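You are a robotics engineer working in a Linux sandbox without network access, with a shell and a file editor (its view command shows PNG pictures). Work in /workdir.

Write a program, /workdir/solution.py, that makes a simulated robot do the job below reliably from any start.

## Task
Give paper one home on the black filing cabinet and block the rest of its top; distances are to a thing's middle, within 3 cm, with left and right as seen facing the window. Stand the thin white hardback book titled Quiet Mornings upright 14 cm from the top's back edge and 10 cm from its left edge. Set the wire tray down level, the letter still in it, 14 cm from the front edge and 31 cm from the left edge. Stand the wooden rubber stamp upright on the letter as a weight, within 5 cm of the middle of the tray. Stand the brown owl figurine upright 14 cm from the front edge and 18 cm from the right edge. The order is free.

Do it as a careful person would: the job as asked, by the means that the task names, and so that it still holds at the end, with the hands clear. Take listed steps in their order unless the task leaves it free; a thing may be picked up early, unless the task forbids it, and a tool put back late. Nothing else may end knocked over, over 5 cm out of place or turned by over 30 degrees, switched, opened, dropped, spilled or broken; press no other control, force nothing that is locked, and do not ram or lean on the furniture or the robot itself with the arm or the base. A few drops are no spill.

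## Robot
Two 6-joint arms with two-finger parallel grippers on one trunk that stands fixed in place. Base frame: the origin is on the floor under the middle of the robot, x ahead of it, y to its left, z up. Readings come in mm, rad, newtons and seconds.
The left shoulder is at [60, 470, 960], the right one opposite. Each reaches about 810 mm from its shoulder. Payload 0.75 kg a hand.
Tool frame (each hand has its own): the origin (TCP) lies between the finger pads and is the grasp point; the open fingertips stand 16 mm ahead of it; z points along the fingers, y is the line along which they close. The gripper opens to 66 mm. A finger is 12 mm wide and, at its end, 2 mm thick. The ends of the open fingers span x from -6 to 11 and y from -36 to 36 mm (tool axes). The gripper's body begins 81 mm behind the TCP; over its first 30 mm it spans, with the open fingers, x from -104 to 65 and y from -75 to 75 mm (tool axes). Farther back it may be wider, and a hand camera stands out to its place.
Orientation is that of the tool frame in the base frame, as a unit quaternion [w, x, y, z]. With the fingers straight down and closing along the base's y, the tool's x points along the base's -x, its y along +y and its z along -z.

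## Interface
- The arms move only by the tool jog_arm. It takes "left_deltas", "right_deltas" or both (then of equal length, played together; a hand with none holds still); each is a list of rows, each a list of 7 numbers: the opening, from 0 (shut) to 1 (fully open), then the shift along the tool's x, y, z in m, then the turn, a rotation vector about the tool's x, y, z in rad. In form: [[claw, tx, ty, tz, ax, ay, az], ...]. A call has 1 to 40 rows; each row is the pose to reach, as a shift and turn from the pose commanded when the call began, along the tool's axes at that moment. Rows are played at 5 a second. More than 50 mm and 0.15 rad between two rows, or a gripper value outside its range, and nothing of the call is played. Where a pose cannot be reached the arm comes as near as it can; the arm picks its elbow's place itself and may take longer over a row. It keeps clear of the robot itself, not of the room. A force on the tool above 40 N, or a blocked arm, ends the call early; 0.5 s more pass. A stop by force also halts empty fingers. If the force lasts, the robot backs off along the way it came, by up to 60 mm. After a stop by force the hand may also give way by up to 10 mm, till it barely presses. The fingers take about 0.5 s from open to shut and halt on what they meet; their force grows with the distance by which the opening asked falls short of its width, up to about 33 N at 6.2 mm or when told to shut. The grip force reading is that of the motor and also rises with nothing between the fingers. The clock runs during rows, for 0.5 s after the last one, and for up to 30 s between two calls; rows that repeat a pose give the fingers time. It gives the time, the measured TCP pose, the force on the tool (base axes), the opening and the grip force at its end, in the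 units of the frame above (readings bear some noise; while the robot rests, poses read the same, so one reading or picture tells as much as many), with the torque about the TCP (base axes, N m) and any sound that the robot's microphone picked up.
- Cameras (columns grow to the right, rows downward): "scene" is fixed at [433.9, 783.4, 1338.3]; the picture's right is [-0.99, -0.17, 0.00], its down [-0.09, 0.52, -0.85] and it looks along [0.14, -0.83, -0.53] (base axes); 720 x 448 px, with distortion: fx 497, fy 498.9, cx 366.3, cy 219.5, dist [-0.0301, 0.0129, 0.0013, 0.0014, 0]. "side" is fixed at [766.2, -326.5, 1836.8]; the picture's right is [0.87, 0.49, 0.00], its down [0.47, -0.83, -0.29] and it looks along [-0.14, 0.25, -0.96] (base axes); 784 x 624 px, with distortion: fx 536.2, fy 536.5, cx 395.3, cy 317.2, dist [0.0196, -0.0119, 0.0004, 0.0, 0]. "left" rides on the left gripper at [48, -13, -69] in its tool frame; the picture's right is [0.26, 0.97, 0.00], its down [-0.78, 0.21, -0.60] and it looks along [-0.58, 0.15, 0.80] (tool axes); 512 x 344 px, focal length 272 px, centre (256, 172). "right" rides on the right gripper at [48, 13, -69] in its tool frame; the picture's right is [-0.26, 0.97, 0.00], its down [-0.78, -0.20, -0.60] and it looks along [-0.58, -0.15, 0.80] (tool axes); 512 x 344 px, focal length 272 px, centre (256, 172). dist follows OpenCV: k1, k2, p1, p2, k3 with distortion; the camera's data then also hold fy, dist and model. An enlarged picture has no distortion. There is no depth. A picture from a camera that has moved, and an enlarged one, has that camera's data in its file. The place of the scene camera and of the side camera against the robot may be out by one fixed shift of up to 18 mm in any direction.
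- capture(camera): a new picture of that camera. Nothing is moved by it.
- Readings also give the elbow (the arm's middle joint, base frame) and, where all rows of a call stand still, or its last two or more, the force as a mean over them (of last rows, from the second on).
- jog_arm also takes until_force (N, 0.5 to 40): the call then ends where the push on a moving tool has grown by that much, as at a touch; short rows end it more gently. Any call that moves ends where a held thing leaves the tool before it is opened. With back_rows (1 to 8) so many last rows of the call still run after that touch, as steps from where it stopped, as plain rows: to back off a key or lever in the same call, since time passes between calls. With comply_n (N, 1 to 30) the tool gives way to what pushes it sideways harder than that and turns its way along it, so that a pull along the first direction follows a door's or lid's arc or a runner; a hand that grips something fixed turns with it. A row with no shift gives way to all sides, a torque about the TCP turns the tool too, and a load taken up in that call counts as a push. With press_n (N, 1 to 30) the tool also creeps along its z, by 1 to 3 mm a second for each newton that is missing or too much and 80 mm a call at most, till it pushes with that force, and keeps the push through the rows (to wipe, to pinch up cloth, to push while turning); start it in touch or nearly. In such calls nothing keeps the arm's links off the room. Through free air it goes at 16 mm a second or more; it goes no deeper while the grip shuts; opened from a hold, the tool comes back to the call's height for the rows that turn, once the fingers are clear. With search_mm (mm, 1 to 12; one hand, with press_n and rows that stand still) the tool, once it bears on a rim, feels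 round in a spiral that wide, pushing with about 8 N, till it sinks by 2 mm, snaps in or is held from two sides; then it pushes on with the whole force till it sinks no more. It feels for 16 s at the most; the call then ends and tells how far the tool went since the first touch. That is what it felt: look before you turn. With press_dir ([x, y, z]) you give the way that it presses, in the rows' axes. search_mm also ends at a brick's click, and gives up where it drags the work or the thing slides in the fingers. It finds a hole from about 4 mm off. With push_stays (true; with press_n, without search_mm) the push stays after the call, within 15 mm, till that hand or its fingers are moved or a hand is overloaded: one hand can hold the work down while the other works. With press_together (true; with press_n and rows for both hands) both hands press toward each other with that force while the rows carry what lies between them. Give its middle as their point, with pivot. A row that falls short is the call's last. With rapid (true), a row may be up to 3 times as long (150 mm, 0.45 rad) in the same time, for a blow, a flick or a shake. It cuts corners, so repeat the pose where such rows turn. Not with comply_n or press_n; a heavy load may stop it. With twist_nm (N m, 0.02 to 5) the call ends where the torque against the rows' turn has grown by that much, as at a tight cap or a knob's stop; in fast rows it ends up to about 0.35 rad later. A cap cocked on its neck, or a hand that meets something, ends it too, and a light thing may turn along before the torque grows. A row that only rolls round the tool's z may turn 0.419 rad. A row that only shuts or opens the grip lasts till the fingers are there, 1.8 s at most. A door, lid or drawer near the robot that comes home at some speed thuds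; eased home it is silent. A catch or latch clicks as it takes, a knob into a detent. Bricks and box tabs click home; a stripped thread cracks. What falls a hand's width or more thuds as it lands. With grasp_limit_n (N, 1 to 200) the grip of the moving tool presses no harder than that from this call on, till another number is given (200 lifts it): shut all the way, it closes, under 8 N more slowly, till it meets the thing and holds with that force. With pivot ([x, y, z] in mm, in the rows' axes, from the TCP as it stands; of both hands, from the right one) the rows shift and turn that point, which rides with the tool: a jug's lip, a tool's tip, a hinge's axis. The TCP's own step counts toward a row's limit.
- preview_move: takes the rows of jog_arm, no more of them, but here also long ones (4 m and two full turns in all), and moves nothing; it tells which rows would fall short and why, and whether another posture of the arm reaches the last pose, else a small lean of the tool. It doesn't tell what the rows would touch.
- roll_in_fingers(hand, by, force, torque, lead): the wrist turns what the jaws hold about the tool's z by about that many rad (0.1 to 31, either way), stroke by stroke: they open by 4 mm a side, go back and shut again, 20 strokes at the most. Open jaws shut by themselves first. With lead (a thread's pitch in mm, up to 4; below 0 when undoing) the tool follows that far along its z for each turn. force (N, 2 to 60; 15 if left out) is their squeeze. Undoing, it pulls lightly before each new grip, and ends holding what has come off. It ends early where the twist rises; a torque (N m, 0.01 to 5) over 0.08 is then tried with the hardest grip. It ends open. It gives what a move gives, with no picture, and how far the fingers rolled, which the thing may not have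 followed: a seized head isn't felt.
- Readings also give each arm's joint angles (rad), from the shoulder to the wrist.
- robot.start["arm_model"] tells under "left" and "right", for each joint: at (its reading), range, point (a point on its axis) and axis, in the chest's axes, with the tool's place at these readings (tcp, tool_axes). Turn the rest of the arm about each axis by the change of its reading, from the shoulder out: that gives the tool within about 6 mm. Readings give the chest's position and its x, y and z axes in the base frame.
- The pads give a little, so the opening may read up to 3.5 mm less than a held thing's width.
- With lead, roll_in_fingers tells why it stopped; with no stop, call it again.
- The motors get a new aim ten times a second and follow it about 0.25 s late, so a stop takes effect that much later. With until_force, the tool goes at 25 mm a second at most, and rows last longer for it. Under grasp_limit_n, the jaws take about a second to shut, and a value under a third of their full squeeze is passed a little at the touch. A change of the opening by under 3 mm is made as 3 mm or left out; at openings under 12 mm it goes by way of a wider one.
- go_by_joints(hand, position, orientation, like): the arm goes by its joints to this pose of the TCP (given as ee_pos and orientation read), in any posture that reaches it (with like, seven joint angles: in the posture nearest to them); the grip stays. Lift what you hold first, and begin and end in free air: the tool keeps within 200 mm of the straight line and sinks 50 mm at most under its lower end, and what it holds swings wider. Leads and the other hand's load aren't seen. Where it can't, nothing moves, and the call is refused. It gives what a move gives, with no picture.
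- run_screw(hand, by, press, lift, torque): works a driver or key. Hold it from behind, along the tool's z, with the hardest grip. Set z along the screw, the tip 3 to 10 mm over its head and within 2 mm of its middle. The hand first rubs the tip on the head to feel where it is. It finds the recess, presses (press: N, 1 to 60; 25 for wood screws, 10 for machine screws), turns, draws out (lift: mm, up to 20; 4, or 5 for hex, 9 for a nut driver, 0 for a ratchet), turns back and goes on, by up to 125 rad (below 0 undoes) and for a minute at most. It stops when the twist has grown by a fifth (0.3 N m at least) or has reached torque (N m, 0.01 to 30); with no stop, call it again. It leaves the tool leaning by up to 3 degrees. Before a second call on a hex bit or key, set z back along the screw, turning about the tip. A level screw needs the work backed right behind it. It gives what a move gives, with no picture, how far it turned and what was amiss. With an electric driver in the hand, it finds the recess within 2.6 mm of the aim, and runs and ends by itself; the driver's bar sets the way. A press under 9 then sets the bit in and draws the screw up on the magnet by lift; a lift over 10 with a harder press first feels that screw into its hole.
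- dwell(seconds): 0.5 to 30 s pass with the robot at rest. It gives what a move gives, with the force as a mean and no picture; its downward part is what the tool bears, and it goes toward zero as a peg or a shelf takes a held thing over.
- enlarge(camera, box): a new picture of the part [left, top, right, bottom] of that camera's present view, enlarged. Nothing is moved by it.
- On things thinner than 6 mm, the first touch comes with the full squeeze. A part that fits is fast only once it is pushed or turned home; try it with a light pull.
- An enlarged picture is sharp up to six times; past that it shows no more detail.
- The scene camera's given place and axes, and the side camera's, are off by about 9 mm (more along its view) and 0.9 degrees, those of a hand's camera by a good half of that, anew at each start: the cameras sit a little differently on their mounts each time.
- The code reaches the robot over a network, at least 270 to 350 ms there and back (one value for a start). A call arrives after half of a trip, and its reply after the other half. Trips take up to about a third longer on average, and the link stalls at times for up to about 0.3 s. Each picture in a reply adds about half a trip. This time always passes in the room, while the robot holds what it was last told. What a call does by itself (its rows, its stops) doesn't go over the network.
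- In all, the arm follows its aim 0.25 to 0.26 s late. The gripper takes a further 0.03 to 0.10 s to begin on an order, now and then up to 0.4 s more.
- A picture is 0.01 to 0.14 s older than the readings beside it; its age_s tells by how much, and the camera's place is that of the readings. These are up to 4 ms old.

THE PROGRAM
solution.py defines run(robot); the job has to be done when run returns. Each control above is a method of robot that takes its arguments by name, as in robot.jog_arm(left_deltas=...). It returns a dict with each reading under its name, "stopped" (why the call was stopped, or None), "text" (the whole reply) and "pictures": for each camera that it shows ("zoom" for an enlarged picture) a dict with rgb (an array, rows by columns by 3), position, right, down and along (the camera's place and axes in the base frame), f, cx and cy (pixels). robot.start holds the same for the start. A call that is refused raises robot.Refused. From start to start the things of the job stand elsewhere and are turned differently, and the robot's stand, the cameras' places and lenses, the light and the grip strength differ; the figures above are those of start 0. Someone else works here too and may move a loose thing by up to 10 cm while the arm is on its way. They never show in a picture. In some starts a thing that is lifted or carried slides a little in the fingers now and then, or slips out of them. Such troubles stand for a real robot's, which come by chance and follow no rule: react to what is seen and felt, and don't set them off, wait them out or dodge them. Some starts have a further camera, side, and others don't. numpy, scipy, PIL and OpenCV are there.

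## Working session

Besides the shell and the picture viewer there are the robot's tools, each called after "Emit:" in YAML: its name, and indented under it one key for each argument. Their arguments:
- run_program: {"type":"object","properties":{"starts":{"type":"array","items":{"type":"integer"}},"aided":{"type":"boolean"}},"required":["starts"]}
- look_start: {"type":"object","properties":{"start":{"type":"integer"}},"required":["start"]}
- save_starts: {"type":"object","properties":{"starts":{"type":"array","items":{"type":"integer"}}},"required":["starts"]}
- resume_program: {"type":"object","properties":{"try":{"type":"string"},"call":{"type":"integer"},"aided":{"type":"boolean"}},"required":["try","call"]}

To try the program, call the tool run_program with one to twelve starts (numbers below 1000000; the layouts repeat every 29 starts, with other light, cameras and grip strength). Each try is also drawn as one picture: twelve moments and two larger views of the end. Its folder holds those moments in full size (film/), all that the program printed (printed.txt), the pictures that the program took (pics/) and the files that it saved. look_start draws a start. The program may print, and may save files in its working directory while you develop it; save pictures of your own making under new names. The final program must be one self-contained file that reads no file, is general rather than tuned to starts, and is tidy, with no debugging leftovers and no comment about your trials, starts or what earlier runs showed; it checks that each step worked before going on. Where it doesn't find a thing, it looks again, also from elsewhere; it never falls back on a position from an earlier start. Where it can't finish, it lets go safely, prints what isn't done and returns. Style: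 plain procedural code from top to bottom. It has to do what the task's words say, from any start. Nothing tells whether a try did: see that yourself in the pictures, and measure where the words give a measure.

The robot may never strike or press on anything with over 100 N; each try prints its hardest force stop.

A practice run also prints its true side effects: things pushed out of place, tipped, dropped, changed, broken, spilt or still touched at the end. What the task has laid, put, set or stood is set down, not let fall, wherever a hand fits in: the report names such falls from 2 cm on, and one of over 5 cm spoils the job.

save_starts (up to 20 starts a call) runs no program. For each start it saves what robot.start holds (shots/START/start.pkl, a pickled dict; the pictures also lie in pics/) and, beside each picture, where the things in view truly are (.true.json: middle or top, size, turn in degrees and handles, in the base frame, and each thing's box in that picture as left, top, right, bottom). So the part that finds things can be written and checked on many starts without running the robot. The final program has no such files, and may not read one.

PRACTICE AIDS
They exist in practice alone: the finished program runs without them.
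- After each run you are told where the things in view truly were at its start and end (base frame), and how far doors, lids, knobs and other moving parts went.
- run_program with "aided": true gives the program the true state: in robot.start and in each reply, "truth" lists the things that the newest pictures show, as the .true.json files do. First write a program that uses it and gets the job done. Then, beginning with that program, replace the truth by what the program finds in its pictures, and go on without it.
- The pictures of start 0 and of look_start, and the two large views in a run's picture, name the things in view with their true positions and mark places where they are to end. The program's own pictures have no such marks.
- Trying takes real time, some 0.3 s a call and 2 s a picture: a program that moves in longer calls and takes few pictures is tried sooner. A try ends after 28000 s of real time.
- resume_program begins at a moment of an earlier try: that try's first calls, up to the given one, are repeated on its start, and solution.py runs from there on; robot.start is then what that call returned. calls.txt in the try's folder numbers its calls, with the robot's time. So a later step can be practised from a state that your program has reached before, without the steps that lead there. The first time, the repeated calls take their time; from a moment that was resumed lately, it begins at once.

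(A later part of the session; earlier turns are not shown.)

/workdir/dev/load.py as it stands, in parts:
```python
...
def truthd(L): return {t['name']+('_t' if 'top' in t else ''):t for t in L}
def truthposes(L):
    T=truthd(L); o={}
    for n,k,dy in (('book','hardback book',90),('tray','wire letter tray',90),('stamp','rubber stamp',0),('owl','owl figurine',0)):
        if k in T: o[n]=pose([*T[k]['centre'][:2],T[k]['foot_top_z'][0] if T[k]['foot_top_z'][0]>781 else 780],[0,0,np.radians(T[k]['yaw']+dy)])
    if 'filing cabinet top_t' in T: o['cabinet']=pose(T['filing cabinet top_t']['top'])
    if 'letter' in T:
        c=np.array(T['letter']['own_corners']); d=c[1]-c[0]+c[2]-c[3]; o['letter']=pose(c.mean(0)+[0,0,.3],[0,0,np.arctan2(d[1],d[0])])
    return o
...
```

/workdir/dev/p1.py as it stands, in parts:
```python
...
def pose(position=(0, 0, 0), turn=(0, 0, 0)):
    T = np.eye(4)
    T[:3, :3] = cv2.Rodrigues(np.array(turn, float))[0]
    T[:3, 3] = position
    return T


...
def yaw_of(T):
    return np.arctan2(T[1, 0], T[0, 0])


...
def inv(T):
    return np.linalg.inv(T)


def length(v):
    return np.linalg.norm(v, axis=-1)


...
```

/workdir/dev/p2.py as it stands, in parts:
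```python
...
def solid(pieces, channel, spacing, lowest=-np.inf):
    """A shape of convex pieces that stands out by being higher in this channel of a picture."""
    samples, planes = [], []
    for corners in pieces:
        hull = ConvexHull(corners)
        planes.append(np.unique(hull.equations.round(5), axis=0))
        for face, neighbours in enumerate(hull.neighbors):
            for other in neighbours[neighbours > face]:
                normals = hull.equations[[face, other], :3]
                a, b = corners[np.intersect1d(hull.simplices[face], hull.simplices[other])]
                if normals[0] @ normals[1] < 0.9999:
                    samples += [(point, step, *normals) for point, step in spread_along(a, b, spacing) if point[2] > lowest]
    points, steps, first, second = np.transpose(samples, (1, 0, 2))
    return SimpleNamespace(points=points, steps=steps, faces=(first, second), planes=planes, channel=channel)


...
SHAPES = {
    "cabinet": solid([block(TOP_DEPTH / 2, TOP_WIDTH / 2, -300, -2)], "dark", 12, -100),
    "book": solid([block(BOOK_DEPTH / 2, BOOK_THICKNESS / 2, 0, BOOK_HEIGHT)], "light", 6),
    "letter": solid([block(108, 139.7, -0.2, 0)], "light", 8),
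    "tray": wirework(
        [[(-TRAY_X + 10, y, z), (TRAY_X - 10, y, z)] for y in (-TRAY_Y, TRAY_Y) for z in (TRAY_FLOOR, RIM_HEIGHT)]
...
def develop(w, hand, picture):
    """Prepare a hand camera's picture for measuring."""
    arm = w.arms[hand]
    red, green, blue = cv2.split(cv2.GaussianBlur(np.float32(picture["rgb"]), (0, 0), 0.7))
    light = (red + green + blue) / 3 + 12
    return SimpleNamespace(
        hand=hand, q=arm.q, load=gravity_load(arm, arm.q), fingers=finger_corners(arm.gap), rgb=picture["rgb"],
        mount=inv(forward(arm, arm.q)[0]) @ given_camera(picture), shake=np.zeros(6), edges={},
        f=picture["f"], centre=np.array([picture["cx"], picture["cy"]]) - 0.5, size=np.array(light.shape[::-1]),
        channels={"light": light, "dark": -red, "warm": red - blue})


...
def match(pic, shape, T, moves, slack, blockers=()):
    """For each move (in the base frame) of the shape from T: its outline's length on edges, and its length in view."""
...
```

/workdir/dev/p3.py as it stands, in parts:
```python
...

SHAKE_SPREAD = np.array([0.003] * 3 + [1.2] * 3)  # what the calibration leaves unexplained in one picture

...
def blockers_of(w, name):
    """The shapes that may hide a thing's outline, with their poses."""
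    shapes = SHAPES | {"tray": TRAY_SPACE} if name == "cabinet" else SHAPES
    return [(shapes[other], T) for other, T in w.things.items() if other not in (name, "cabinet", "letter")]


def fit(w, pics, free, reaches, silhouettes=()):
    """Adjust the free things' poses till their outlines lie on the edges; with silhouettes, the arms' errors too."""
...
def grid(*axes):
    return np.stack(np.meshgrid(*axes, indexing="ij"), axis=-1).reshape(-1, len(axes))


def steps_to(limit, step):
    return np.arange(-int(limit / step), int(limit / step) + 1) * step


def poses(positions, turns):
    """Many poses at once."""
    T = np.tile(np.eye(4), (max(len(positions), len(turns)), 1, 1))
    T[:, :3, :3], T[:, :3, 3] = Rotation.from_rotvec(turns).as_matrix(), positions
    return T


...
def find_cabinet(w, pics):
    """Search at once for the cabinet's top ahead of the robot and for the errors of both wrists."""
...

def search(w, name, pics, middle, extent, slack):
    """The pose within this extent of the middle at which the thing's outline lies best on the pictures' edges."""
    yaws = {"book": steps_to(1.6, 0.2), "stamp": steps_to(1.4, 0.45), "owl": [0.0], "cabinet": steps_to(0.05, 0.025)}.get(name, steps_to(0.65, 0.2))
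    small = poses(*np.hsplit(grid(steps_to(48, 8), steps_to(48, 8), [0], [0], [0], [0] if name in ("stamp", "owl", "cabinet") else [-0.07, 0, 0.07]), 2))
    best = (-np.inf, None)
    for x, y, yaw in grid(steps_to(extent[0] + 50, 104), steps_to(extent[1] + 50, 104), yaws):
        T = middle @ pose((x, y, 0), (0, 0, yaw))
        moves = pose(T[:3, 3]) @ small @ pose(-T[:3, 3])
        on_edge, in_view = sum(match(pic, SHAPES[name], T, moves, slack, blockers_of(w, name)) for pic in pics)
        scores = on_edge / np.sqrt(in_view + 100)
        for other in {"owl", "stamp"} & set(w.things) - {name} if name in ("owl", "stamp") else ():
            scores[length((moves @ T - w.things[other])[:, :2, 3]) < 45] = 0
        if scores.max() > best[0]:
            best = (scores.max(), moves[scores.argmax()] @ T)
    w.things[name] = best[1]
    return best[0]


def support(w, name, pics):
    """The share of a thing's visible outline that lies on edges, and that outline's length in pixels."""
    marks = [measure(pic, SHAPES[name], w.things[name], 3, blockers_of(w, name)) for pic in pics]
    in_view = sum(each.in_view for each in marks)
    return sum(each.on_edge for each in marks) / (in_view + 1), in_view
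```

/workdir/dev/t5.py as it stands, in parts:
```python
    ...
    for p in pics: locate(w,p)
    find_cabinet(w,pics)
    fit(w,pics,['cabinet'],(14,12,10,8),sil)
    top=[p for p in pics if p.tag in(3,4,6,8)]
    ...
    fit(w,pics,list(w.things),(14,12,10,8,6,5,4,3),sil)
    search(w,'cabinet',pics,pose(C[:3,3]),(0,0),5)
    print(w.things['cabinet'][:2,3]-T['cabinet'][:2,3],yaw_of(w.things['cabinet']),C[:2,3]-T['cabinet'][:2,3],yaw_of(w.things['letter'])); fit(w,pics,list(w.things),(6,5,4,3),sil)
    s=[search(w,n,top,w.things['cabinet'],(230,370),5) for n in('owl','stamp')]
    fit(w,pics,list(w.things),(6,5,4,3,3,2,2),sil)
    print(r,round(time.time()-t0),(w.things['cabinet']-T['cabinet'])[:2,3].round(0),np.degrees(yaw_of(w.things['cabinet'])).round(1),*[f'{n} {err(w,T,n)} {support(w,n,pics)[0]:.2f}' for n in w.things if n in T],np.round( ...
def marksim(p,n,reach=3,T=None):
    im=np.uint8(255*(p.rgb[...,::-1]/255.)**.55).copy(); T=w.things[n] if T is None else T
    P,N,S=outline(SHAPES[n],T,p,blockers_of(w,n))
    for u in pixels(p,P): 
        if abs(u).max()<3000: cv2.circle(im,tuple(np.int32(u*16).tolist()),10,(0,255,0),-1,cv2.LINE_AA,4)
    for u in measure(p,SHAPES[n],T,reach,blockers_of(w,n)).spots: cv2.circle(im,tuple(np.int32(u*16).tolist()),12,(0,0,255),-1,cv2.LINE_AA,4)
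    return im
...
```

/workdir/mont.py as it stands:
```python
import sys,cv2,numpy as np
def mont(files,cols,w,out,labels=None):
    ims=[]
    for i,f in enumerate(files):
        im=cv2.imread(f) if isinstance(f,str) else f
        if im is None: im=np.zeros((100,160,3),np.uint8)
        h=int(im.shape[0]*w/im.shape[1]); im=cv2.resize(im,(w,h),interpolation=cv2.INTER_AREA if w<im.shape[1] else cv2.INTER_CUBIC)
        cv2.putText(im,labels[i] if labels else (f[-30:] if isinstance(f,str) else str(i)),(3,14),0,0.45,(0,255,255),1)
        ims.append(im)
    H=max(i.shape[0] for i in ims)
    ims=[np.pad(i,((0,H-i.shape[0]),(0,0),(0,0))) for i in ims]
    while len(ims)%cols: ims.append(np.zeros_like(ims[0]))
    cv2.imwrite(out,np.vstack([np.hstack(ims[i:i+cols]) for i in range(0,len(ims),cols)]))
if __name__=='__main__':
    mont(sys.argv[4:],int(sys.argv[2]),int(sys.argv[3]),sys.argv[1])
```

View /workdir/view/a.png

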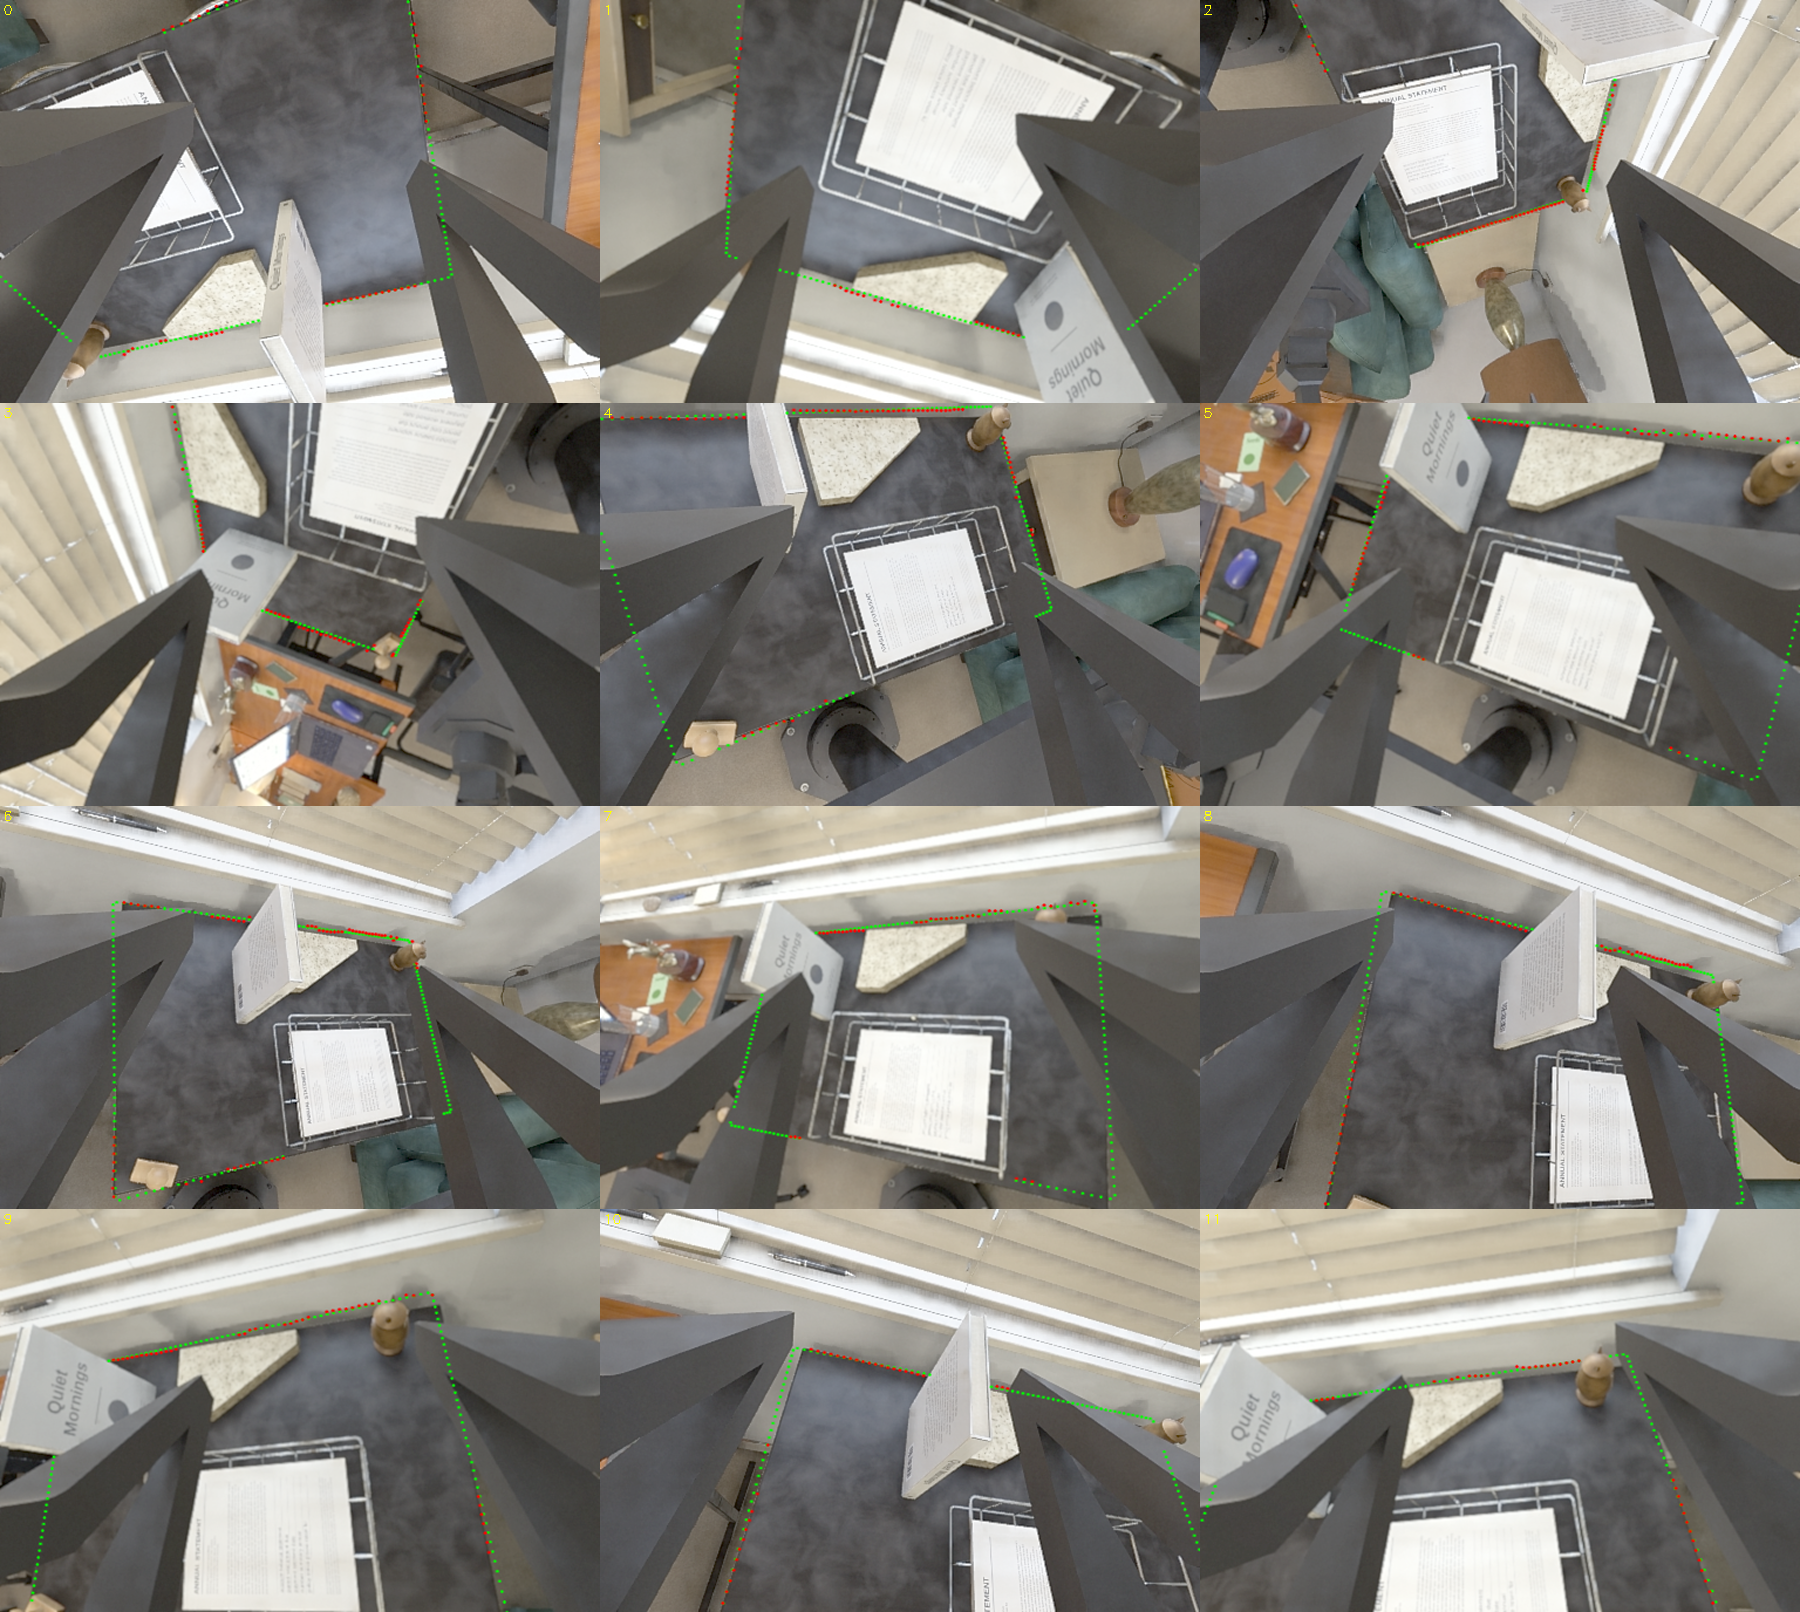

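```bash
cd /workdir/dev; python - <<'E'
s=open('p3.py').read()
old=s[s.index('def search('):s.index('def support(')]
s=s.replace(old,'''def search(w, name, pics, middle, extent, slack):
    """Put a thing where, within this extent of the middle, its outline lies best on the pictures' edges."""
    shape, step = SHAPES[name], 0.8 * slack + 1
    fine_yaws = steps_to(min(YAW_RANGE[name], 0.19), step / length(shape.points[:, :2]).max())
    small = poses(*np.hsplit(grid(steps_to(52, step), steps_to(52, step), [0], [0], [0], fine_yaws), 2))
    best = (-np.inf, None)
    for x, y, yaw in grid(steps_to(extent[0] + 50, 100), steps_to(extent[1] + 50, 100), steps_to(YAW_RANGE[name], 0.35)):
        T = middle @ pose((x, y, 0), (0, 0, yaw))
        moves = pose(T[:3, 3]) @ small @ pose(-T[:3, 3])
        on_edge, in_view = sum(match(pic, shape, T, moves, slack, blockers_of(w, name)) for pic in pics)
        scores = on_edge / np.sqrt(in_view + 100)
        twin = {"owl": "stamp", "stamp": "owl"}.get(name)
        if twin in w.things:
            scores[length((moves @ T - w.things[twin])[:, :2, 3]) < 45] = -1
        if scores.max() > best[0]:
            best = (scores.max(), moves[scores.argmax()] @ T)
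    w.things[name] = best[1]
    return best[0]


''')
s=s.replace('''SHAKE_SPREAD =''','''YAW_RANGE = {"cabinet": 0.06, "book": 1.5, "letter": 0.75, "stamp": 1.5, "owl": 0.0}  # how far to search either way
SHAKE_SPREAD =''')
open('p3.py','w').write(s)
s=open('t5.py').read()
s=s.replace("print(w.things['cabinet'][:2,3]-T['cabinet'][:2,3],yaw_of(w.things['cabinet']),C[:2,3]-T['cabinet'][:2,3],yaw_of(w.things['letter'])); fit(w,pics,list(w.things),(6,5,4,3),sil)","fit(w,pics,list(w.things),(4,3),sil)").replace("(0,0),5)","(0,0),3)").replace("(6,5,4,3,3,2,2)","(5,4,3,3,2,2)")
open('t5.py','w').write(s)
E
python t5.py 0 2 3 8 10 11 > o1 & python t5.py 13 14 16 17 26 28 > o2; wait; cat o1 o2
cat > lay.py <<'E'
from load import *
import json
L={}
for s in range(40):
    TR=[]
    for f in glob.glob(f'../shots/{s}/**/*.true.json',recursive=True):
        j=json.load(open(f)); TR+=j if isinstance(j,list) else j.get('things',j)
    T=truthposes(TR); D=truthd(TR); st=pickle.load(open(f'../shots/{s}/start.pkl','rb'))
    if s%29 in L: L[s%29]['T']={**T,**L[s%29]['T']}; continue
    L[s]=dict(T=T,D=D,st={k:v for k,v in st.items()})
for s,l in L.items():
    T=l['T']; c=T['cabinet'][:2,3]
    print(s,c.astype(int),*[f"{n} {(T[n][:2,3]-c).astype(int)}" for n in('tray','stamp','owl') if n in T],np.int32(l['st']['left_ee_pos']),np.int32(l['st']['right_ee_pos']))
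    for p in l['st']['pictures'].values(): p['rgb']=None
pickle.dump(L,open('layouts.pkl','wb'))
for s in (0,2):
  c=L[s]['T']['cabinet'][:2,3]
  print([(k,(np.array(v.get('centre',v.get('top')))-[*c,0]).round().tolist(),v.get('size')) for k,v in L[s]['D'].items() if any(x in k for x in('lamp','sill','monitor','stone','slab','side t'))])
print(list(L[0]['D']))
E
python lay.py
```

```text
0 12 [4. 1.] 0.0 letter [1, 1, 0] 1.00 book [1, 1, 0] 0.82 tray [1, 1, 0] 0.91 cabinet [0, 0, 0] 0.74 owl [3, -1, 0] 0.92 stamp [0, 1, 0] 0.98 [20.  18.8]
2 12 [-1. -4.] -0.0 letter [0, 0, 0] 1.00 book [0, 0, 0] 0.87 tray [1, 1, 0] 0.94 cabinet [0, 0, 0] 0.72 owl [2, -2, 0] 0.96 stamp [-1, 0, 1] 0.99 [21.4 11.2]
3 12 [ 4. 10.] 0.7 letter [0, 1, 0] 1.00 book [0, 2, 0] 0.87 tray [0, 2, 0] 0.89 cabinet [0, 0, 0] 0.71 owl [3, 1, 0] 0.89 stamp [1, 2, 0] 0.98 [22.2 13.7]
8 12 [10. -2.] 1.8 letter [-17, 7, -2] 0.99 book [-5, -2, -2] 0.88 tray [-17, 7, -2] 0.90 cabinet [0, 0, 0] 0.51 owl [-19, -2, 0] 0.97 stamp [2, 1, -2] 0.96 [21.6  9.7]
10 13 [1. 3.] 0.0 letter [0, -1, 0] 1.00 book [0, 0, 0] 0.87 tray [0, 0, 0] 0.94 cabinet [0, 0, 0] 0.78 owl [3, -1, 0] 0.93 stamp [-1, 0, 0] 0.97 [23.9 17. ]
11 13 [-3. -3.] -0.1 letter [1, 0, 0] 1.00 book [1, 1, 0] 0.89 tray [1, 1, 0] 0.92 cabinet [0, 0, 0] 0.74 owl [3, -1, 0] 0.91 stamp [1, 2, 1] 0.96 [18.5 13.2]
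13 13 [3. 8.] 0.7 letter [0, 1, 0] 1.00 book [0, 2, 0] 0.82 tray [0, 2, 0] 0.86 cabinet [0, 0, 0] 0.72 owl [2, 1, 0] 0.91 stamp [0, 2, 0] 0.99 [23.4 13.5]
14 12 [6. 3.] 0.2 letter [-1, 1, 0] 1.00 book [-1, 1, 0] 0.85 tray [0, 2, 0] 0.93 cabinet [0, 0, 0] 0.74 owl [1, -1, 0] 0.90 stamp [-1, 1, 1] 0.89 [18.3 14.5]
16 12 [-8.  4.] 0.3 letter [0, 0, 0] 1.00 book [1, 1, 0] 0.87 tray [0, 1, 0] 0.89 cabinet [0, 0, 0] 0.79 owl [3, -1, 0] 0.97 stamp [-1, 1, 0] 0.95 [22.  14.5]
17 12 [-3.  2.] -0.3 letter [1, -1, 0] 1.00 book [1, 0, 0] 0.86 tray [2, 0, 0] 0.92 cabinet [0, 0, 0] 0.73 owl [3, -2, 0] 0.97 stamp [0, 2, 0] 0.95 [23.  13.1]
26 13 [4. 1.] 0.5 letter [0, 0, 0] 1.00 book [0, 1, 0] 0.87 tray [0, 1, 0] 0.90 cabinet [0, 0, 0] 0.75 owl [3, -2, 0] 0.96 stamp [-1, 1, 0] 0.93 [20.3 14.9]
28 12 [1. 0.] 0.2 letter [1, -1, 0] 1.00 book [0, 1, 0] 0.87 tray [1, 1, 0] 0.90 cabinet [0, 0, 0] 0.73 owl [4, -2, 0] 0.94 stamp [0, 1, 0] 0.90 [24.4 14. ]
0 [640 -45] tray [-110 -227] stamp [-135  249] owl [  80 -323] [ 329  129 1007] [ 356 -219 1072]
1 [590   5] tray [-128 -243] stamp [-55 295] owl [ 147 -198] [ 327  717 1061] [ 330 -126 1008]
2 [590 -45] tray [-109  -71] stamp [-231  338] owl [ 193 -301] [ 269  107 1074] [ 308 -174 1086]
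3 [590   5] tray [-161 -257] stamp [-21 333] owl [ 193 -227] [ 316  158 1035] [ 333 -119 1007]
4 [590   5] tray [-139 -265] stamp [-15 287] owl [ 179 -291] [334 707 996] [ 274  -95 1076]
5 [590   5] tray [-142 -194] stamp [-184  354] owl [ 162 -303] [ 325  721 1082] [ 274  -92 1060]
6 [590   5] tray [-114 -156] stamp [-212  347] owl [ 161 -344] [ 322  721 1016] [ 315 -162 1069]
7 [590 -45] tray [-142  -79] stamp [-97 329] owl [  59 -230] [ 331  712 1042] [ 320 -150 1044]
8 [590   5] tray [-126 -191] stamp [  5 344] owl [ 136 -312] [ 310  171 1108] [ 331 -125 1034]
9 [590 -45] tray [-152 -258] stamp [-163  374] owl [ 186 -245] [347 690 996] [ 298 -190 1108]
10 [640 -45] tray [-143 -122] stamp [-198  322] owl [ 142 -223] [ 323  144 1029] [ 365 -203 1049]
11 [590   5] tray [-113 -262] stamp [-55 297] owl [ 100 -331] [ 323  144 1008] [ 330 -126 1008]
12 [590 -95] tray [-145 -150] stamp [-76 257] owl [ 201 -225] [359 673 994] [ 289 -203 1120]
13 [640   5] tray [-112 -266] stamp [-202  303] owl [ 139 -226] [ 325  140 1048] [ 329 -130 1007]
14 [640 -45] tray [-112  -76] stamp [-203  355] owl [  78 -296] [ 377  179 1008] [ 312 -166 1075]
15 [590 -45] tray [-133  -84] stamp [-144  272] owl [ 200 -339] [419 768 986] [ 316 -160 1085]
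16 [590 -45] tray [-142 -256] stamp [-225  324] owl [ 211 -239] [ 327  132 1038] [ 321 -147 1008]
17 [640   5] tray [-120 -172] stamp [-153  343] owl [  74 -283] [ 322  146 1034] [ 261 -124 1080]
18 [590   5] tray [-165 -240] stamp [  5 355] owl [ 102 -335] [ 331  712 1031] [ 263 -120 1094]
19 [590 -45] tray [-105 -177] stamp [-207  374] owl [ 174 -346] [426 760 987] [ 328 -133 1008]
20 [590   5] tray [-143  -64] stamp [-171  234] owl [  73 -196] [ 374  187 1007] [ 275  -92 1070]
21 [590   5] tray [-115 -108] stamp [-205  309] owl [  88 -317] [ 314  163 1065] [ 260 -127 1077]
22 [590   5] tray [-150 -197] stamp [-158  382] owl [ 173 -305] [321 720 995] [ 335 -113 1007]
23 [590   5] tray [-139 -270] stamp [-217  361] owl [  57 -240] [328 714 994] [ 331 -124 1052]
24 [590 -45] tray [-149 -269] stamp [-43 310] owl [ 151 -235] [350 686 995] [ 365 -203 1038]
25 [640 -45] tray [-146  -91] stamp [-49 264] owl [  95 -320] [ 339  703 1048] [ 370 -194 1035]
26 [590 -95] tray [-105 -170] stamp [-219  332] owl [ 217 -267] [ 342   92 1007] [ 294 -196 1100]
27 [590   5] tray [-133 -196] stamp [-137  304] owl [ 158 -201] [320 721 994] [ 276  -86 1057]
28 [590 -45] tray [-108 -154] stamp [-126  338] owl [ 180 -272] [ 325  139 1007] [ 302 -184 1082]
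[]
[]
['hardback book', 'filing cabinet top_t', 'wire letter tray', 'rubber stamp', 'wire letter tray_t', 'owl figurine', 'letter']
```

```bash
cd /workdir/dev; cat > t6.py <<'E'
from load import *
exec(open('t5.py').read().split("    search(w,'cabinet'")[0])
top=None
Tt=w.things['tray']@inv(T['tray'])@T['cabinet']; Tt[2,3]=780
for slack in(3,5):
  s=search(w,'cabinet',pics,pose(C[:3,3]),(0,0),slack); print(s,(w.things['cabinet']-Tt)[:2,3],yaw_of(w.things['cabinet']),yaw_of(Tt))
  for X in(w.things['cabinet'],Tt):
    m=np.array([match(p,SHAPES['cabinet'],X,np.eye(4)[None],slack,blockers_of(w,'cabinet'))[:,0] for p in pics]); print(m[:,0].astype(int),m[:,0].sum()/np.sqrt(m[:,1].sum()+100))
w.things['cabinet']=Tt
exec(open('t5.py').read().split("def marksim")[1].join(['def marksim','']).split('def crop')[0])
mont([marksim(p,"cabinet") for p in pics[2:14]],3,600,"../view/a.png")
E
python t6.py 8
```

```text
32.56838 [15.22 -3.94] 0.0361579385007663 -0.0011474792775631752
[136  37 178  57 130 179 278 288 141 130 138 195  99 226 145 156] 33.320625
[102  90 171 109 123 127 213 257 131 145  72 260  48 202 172 134] 32.01121
36.691616 [ 3.22 -3.94] 0.0 -0.0011474792775631752
[199  93 275 144 131 130 255 267 166 146 128 253  53 195 208 121] 37.25548
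[123  84 203 117 125 125 258 269 153 152  88 271  49 199 187 167] 34.92698
```

View /workdir/view/a.png

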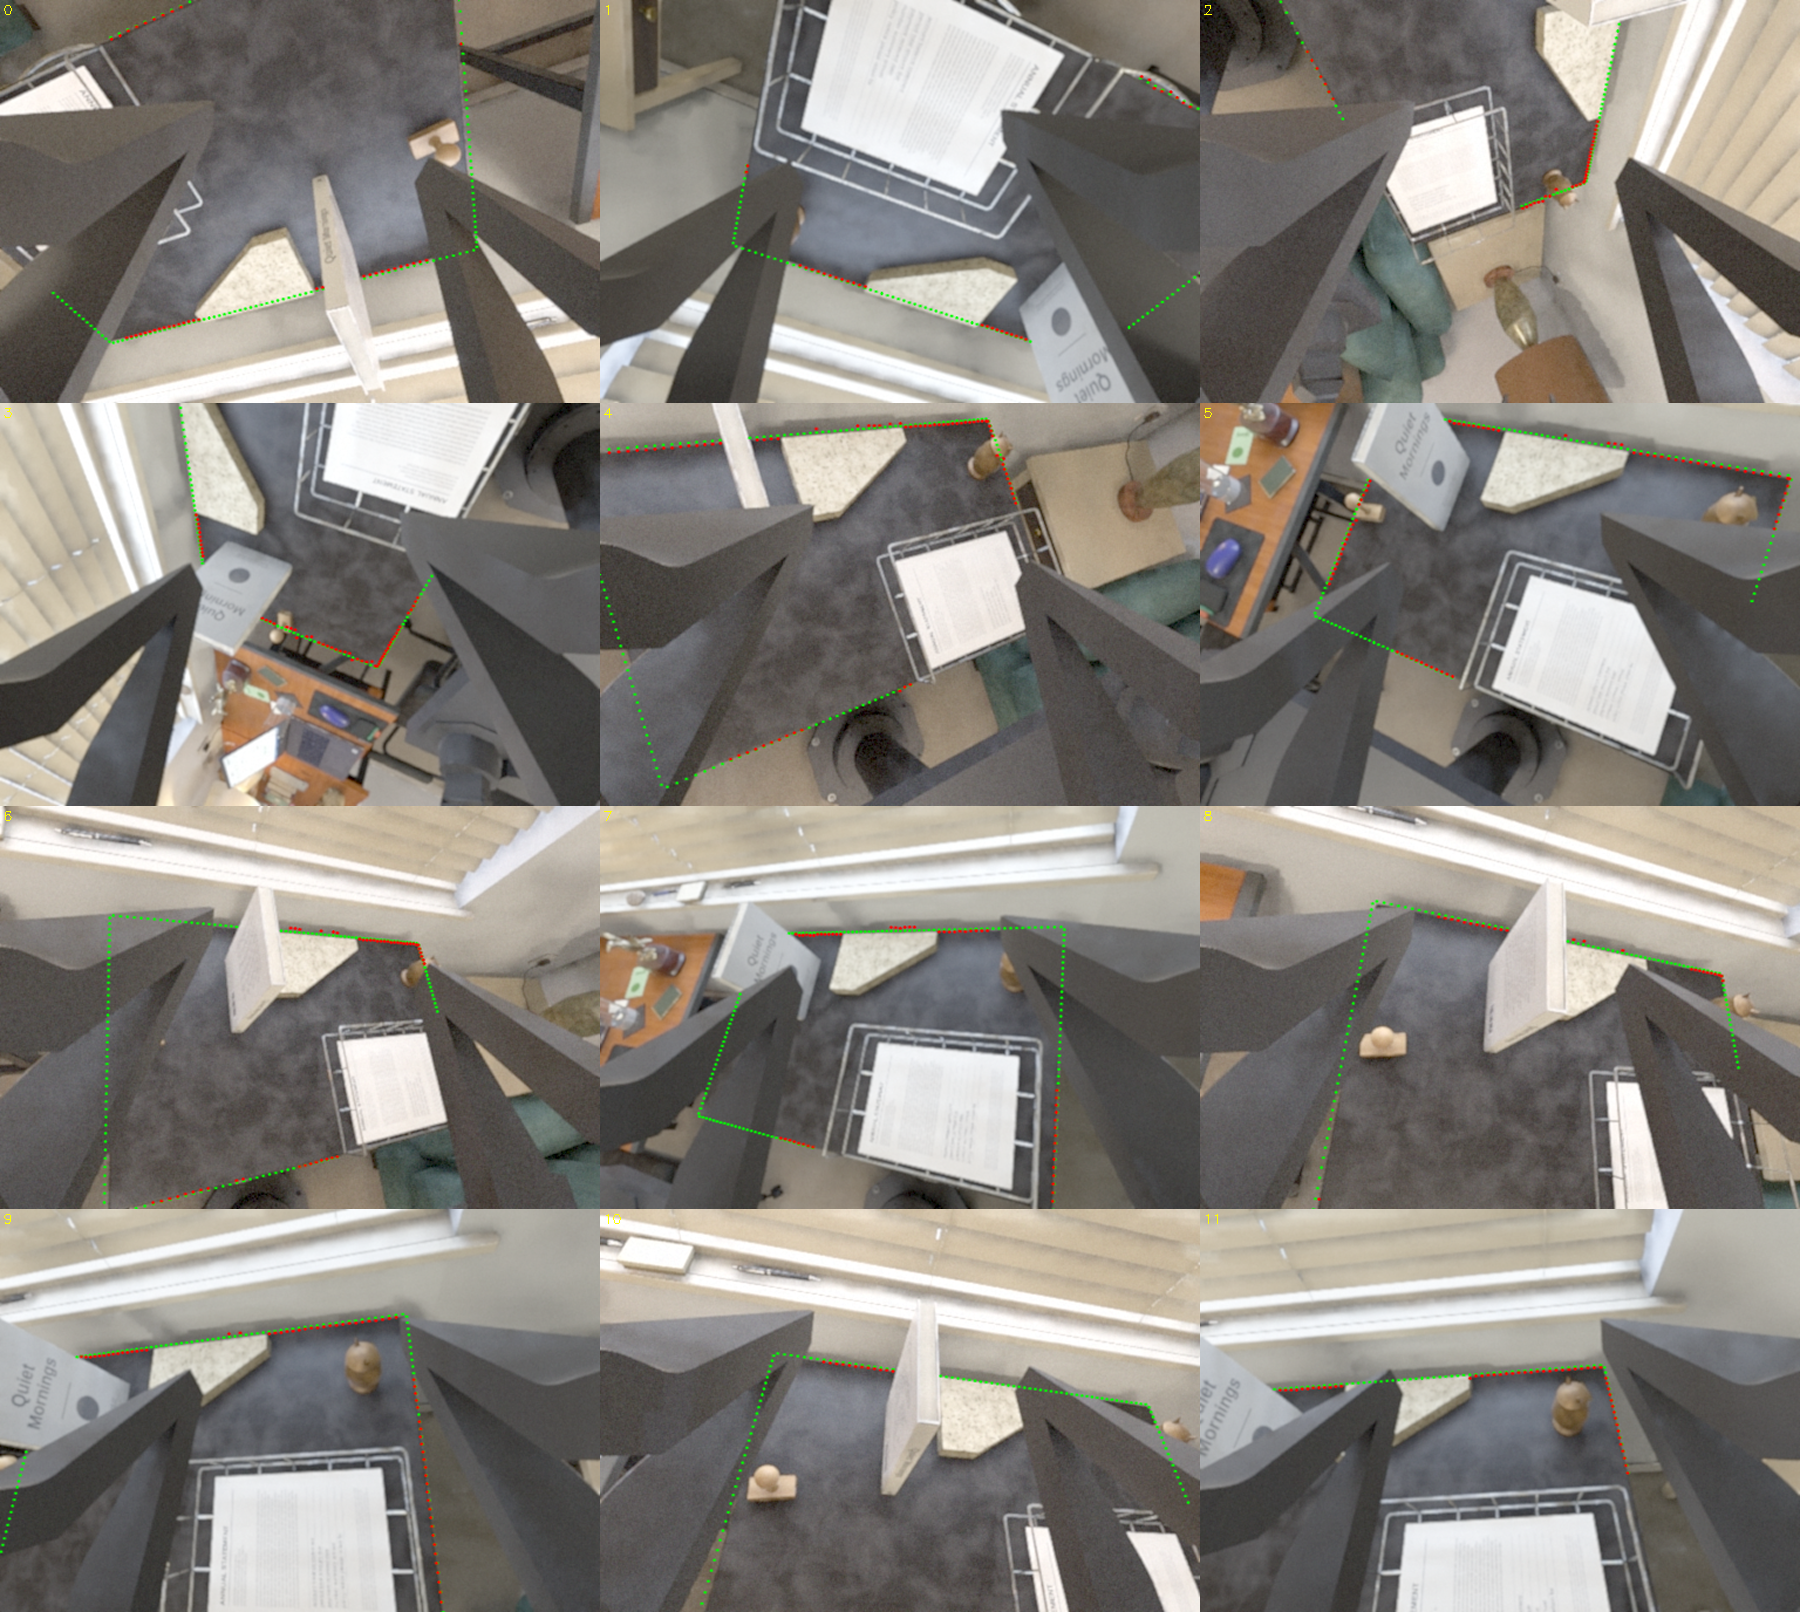

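```bash
cd /workdir/dev; python - <<'E'
s=open('p2.py').read()
s=s.replace('''"dark": -red,''','''"dark": -np.minimum(red, 1.8 * np.percentile(red, 35) + 8),''')
open('p2.py','w').write(s)
s=open('t5.py').read()
s=s.replace("(0,0),3)","(0,0),5)")
s=s.replace("    find_cabinet(w,pics)\n","    sc=find_cabinet(w,pics); tot=sum(s.max(1) for s in sc.values()).reshape(13,19); i,j=np.unravel_index(tot.argmax(),tot.shape); t2=tot.copy(); t2[max(0,i-2):i+3,max(0,j-2):j+3]=0; print(round(t2.max()/tot.max(),2),(w.things['cabinet']-T['cabinet'])[:2,3],end=' ')\n")
open('t5.py','w').write(s)
E
python t5.py 0 2 3 8 10 11 > o1 & python t5.py 13 14 16 17 26 28 > o2; wait; cat o1 o2; python t6.py 8
```

```text
0.81 [20.  5.] 0 13 [5. 0.] -0.0 letter [1, 1, 0] 1.00 book [1, 1, 0] 0.82 tray [1, 1, 0] 0.91 cabinet [0, 0, 0] 0.74 owl [3, -1, 0] 0.92 stamp [0, 1, 1] 0.98 [20.1 18.7]
0.99 [ 30. 165.] 2 12 [ -2. 169.] 0.3 letter [-1, -171, 0] 1.00 book [1, -172, 0] 0.86 tray [0, -169, 0] 0.94 cabinet [0, 0, 0] 0.55 owl [-409, 468, 0] 0.34 stamp [427, -619, 55] 0.32 [7.3 8.3]
0.94 [10. 15.] 3 12 [5. 9.] 0.6 letter [0, 1, 0] 1.00 book [0, 2, 0] 0.86 tray [0, 2, 0] 0.90 cabinet [0, 0, 0] 0.70 owl [3, 0, 0] 0.89 stamp [1, 2, 0] 0.98 [22.2 13.7]
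0.91 [10. 15.] 8 13 [1. 3.] 0.1 letter [1, -1, 0] 0.99 book [1, 0, 0] 0.89 tray [2, 0, 0] 0.90 cabinet [0, 0, 0] 0.68 owl [5, -2, 0] 0.95 stamp [2, 2, 0] 0.96 [21.1  9.4]
0.89 [  0. -15.] 10 13 [2. 2.] -0.0 letter [0, -1, 0] 1.00 book [0, 0, 0] 0.88 tray [0, 0, 0] 0.94 cabinet [0, 0, 0] 0.77 owl [3, -1, 0] 0.93 stamp [-1, 0, 0] 0.97 [23.7 17. ]
0.91 [10. -5.] 11 12 [ 0. -5.] -0.3 letter [1, 0, 0] 1.00 book [0, 2, 0] 0.89 tray [1, 1, 0] 0.92 cabinet [0, 0, 0] 0.74 owl [3, -1, 0] 0.91 stamp [1, 2, 1] 0.96 [19.3 13.1]
0.9 [ 0. 15.] 13 13 [5. 7.] 0.6 letter [0, 1, 0] 1.00 book [0, 2, 0] 0.82 tray [0, 2, 0] 0.86 cabinet [0, 0, 0] 0.72 owl [2, 1, 0] 0.90 stamp [-1, 2, 0] 0.99 [23.3 13.3]
0.84 [20.  5.] 14 12 [8. 2.] 0.1 letter [-1, 0, 0] 1.00 book [-1, 1, 0] 0.86 tray [0, 1, 0] 0.93 cabinet [0, 0, 0] 0.74 owl [1, -1, 0] 0.91 stamp [-1, 1, 1] 0.89 [18.1 14.8]
0.94 [10.  5.] 16 13 [-7.  4.] 0.3 letter [0, 0, 0] 1.00 book [1, 1, 0] 0.88 tray [0, 1, 0] 0.89 cabinet [0, 0, 0] 0.78 owl [3, -1, 0] 0.95 stamp [-1, 1, 0] 0.95 [21.7 14.6]
0.92 [ 20. -25.] 17 13 [-1.  1.] -0.4 letter [2, -2, 0] 1.00 book [1, 0, 0] 0.86 tray [2, -1, 0] 0.91 cabinet [0, 0, 0] 0.72 owl [4, -2, 0] 0.97 stamp [0, 2, 1] 0.95 [22.7 13.2]
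0.87 [10. -5.] 26 13 [5. 1.] 0.4 letter [0, 0, 0] 1.00 book [0, 2, 0] 0.87 tray [0, 1, 0] 0.90 cabinet [0, 0, 0] 0.75 owl [3, -2, 0] 0.93 stamp [-1, 1, 0] 0.93 [20.5 14.9]
0.91 [10.  5.] 28 12 [2. 0.] 0.2 letter [1, -1, 0] 1.00 book [0, 1, 0] 0.87 tray [1, 0, 0] 0.90 cabinet [0, 0, 0] 0.73 owl [4, -2, 0] 0.94 stamp [-1, 1, 0] 0.89 [24.2 14.2]
0.91 [10. 15.] 34.313313 [0.75 0.89] 0.0 -0.001098864158258719
[ 66  85 138 122 124 118 246 257 140 165  76 291  56 221 166 167] 33.111614
[ 73  79 159 119 128 138 245 285 132 161  81 283  55 215 180 146] 33.622078
38.14645 [ 2.55 -0.91] 0.0 -0.001098864158258719
[152 101 237 155 115 129 279 302 163 179 127 309  55 213 207 182] 38.925316
[112  74 199 127 124 136 285 299 149 171  95 298  56 212 193 179] 36.74514
```

```bash
cd /workdir/dev; python - <<'E'
s=open('p2.py').read()
s=s.replace('''    return SimpleNamespace(
        hand=hand,''','''    unlit = np.minimum(cv2.morphologyEx(red, cv2.MORPH_OPEN, np.ones((7, 7))), 1.8 * np.percentile(red, 35) + 8)
    return SimpleNamespace(
        hand=hand,''').replace('''-np.minimum(red, 1.8 * np.percentile(red, 35) + 8), "warm"''','''-unlit, "warm"''')
open('p2.py','w').write(s)
s=open('t5.py').read()
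s=s.replace("pose(C[:3,3]),(0,0),5)","pose((620,0,780)),(100,200),5)")
open('t5.py','w').write(s)
E
python t5.py 0 2 3 8 10 11 > o1 & python t5.py 13 14 16 17 26 28 > o2; wait; cat o1 o2
```

```text
0.82 [20.  5.] 0 14 [5. 0.] -0.0 letter [1, 1, 0] 1.00 book [1, 1, 0] 0.82 tray [1, 1, 0] 0.91 cabinet [0, 0, 0] 0.67 owl [3, -1, 0] 0.91 stamp [0, 1, 1] 0.98 [19.9 18.8]
0.89 [10.  5.] 2 15 [-0. -4.] -0.0 letter [0, 0, 0] 1.00 book [1, 0, 0] 0.86 tray [1, 1, 0] 0.94 cabinet [0, 0, 0] 0.66 owl [3, -2, 0] 0.96 stamp [-1, 0, 1] 0.98 [21.3 11.4]
0.92 [10. -5.] 3 14 [5. 9.] 0.6 letter [0, 1, 0] 1.00 book [0, 2, 0] 0.86 tray [0, 2, 0] 0.90 cabinet [0, 0, 0] 0.65 owl [3, 0, 0] 0.89 stamp [0, 2, 0] 0.98 [22.1 13.6]
0.89 [ 10. -25.] 8 14 [1. 3.] 0.1 letter [2, -1, 0] 0.99 book [1, 0, 0] 0.89 tray [2, 0, 0] 0.90 cabinet [0, 0, 0] 0.63 owl [5, -2, 0] 0.95 stamp [2, 1, 0] 0.96 [21.1  9.9]
0.85 [20.  5.] 10 14 [2. 2.] -0.1 letter [0, -1, 0] 1.00 book [0, 0, 0] 0.87 tray [1, 0, 0] 0.94 cabinet [0, 0, 0] 0.71 owl [3, -1, 0] 0.93 stamp [-1, -1, 0] 0.97 [23.8 17.1]
0.87 [10. -5.] 11 14 [ 0. -5.] -0.3 letter [1, 0, 0] 1.00 book [0, 2, 0] 0.89 tray [1, 1, 0] 0.92 cabinet [0, 0, 0] 0.69 owl [3, -1, 0] 0.91 stamp [1, 2, 1] 0.96 [19.3 13.1]
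0.87 [ 0. -5.] 13 14 [5. 7.] 0.6 letter [0, 1, 0] 1.00 book [0, 2, 0] 0.82 tray [0, 2, 0] 0.86 cabinet [0, 0, 0] 0.66 owl [2, 1, 0] 0.90 stamp [-1, 2, 1] 0.98 [23.3 13.2]
0.78 [20.  5.] 14 15 [8. 1.] 0.0 letter [-1, 0, 0] 1.00 book [-1, 0, 0] 0.85 tray [0, 1, 0] 0.93 cabinet [0, 0, 0] 0.68 owl [1, -1, 0] 0.91 stamp [-1, 1, 1] 0.90 [18.3 14.8]
0.89 [10.  5.] 16 14 [-7.  4.] 0.2 letter [0, 0, 0] 1.00 book [1, 1, 0] 0.88 tray [0, 1, 0] 0.89 cabinet [0, 0, 0] 0.73 owl [3, -1, 0] 0.95 stamp [-1, 1, 0] 0.95 [21.8 14.6]
0.88 [ 20. -25.] 17 14 [-2.  1.] -0.5 letter [2, -2, 0] 1.00 book [1, 0, 0] 0.86 tray [2, -1, 0] 0.91 cabinet [0, 0, 0] 0.67 owl [4, -2, 0] 0.97 stamp [0, 1, 1] 0.95 [22.9 13.1]
0.8 [10. -5.] 26 14 [5. 1.] 0.5 letter [0, 0, 0] 1.00 book [0, 2, 0] 0.87 tray [0, 1, 0] 0.90 cabinet [0, 0, 0] 0.70 owl [3, -2, 0] 0.93 stamp [-1, 2, 0] 0.93 [20.3 15. ]
0.83 [10.  5.] 28 15 [2. 0.] 0.2 letter [1, -1, 0] 1.00 book [1, 0, 0] 0.87 tray [1, 0, 0] 0.90 cabinet [0, 0, 0] 0.66 owl [4, -2, 0] 0.94 stamp [0, 1, 0] 0.89 [24.1 14.1]
```

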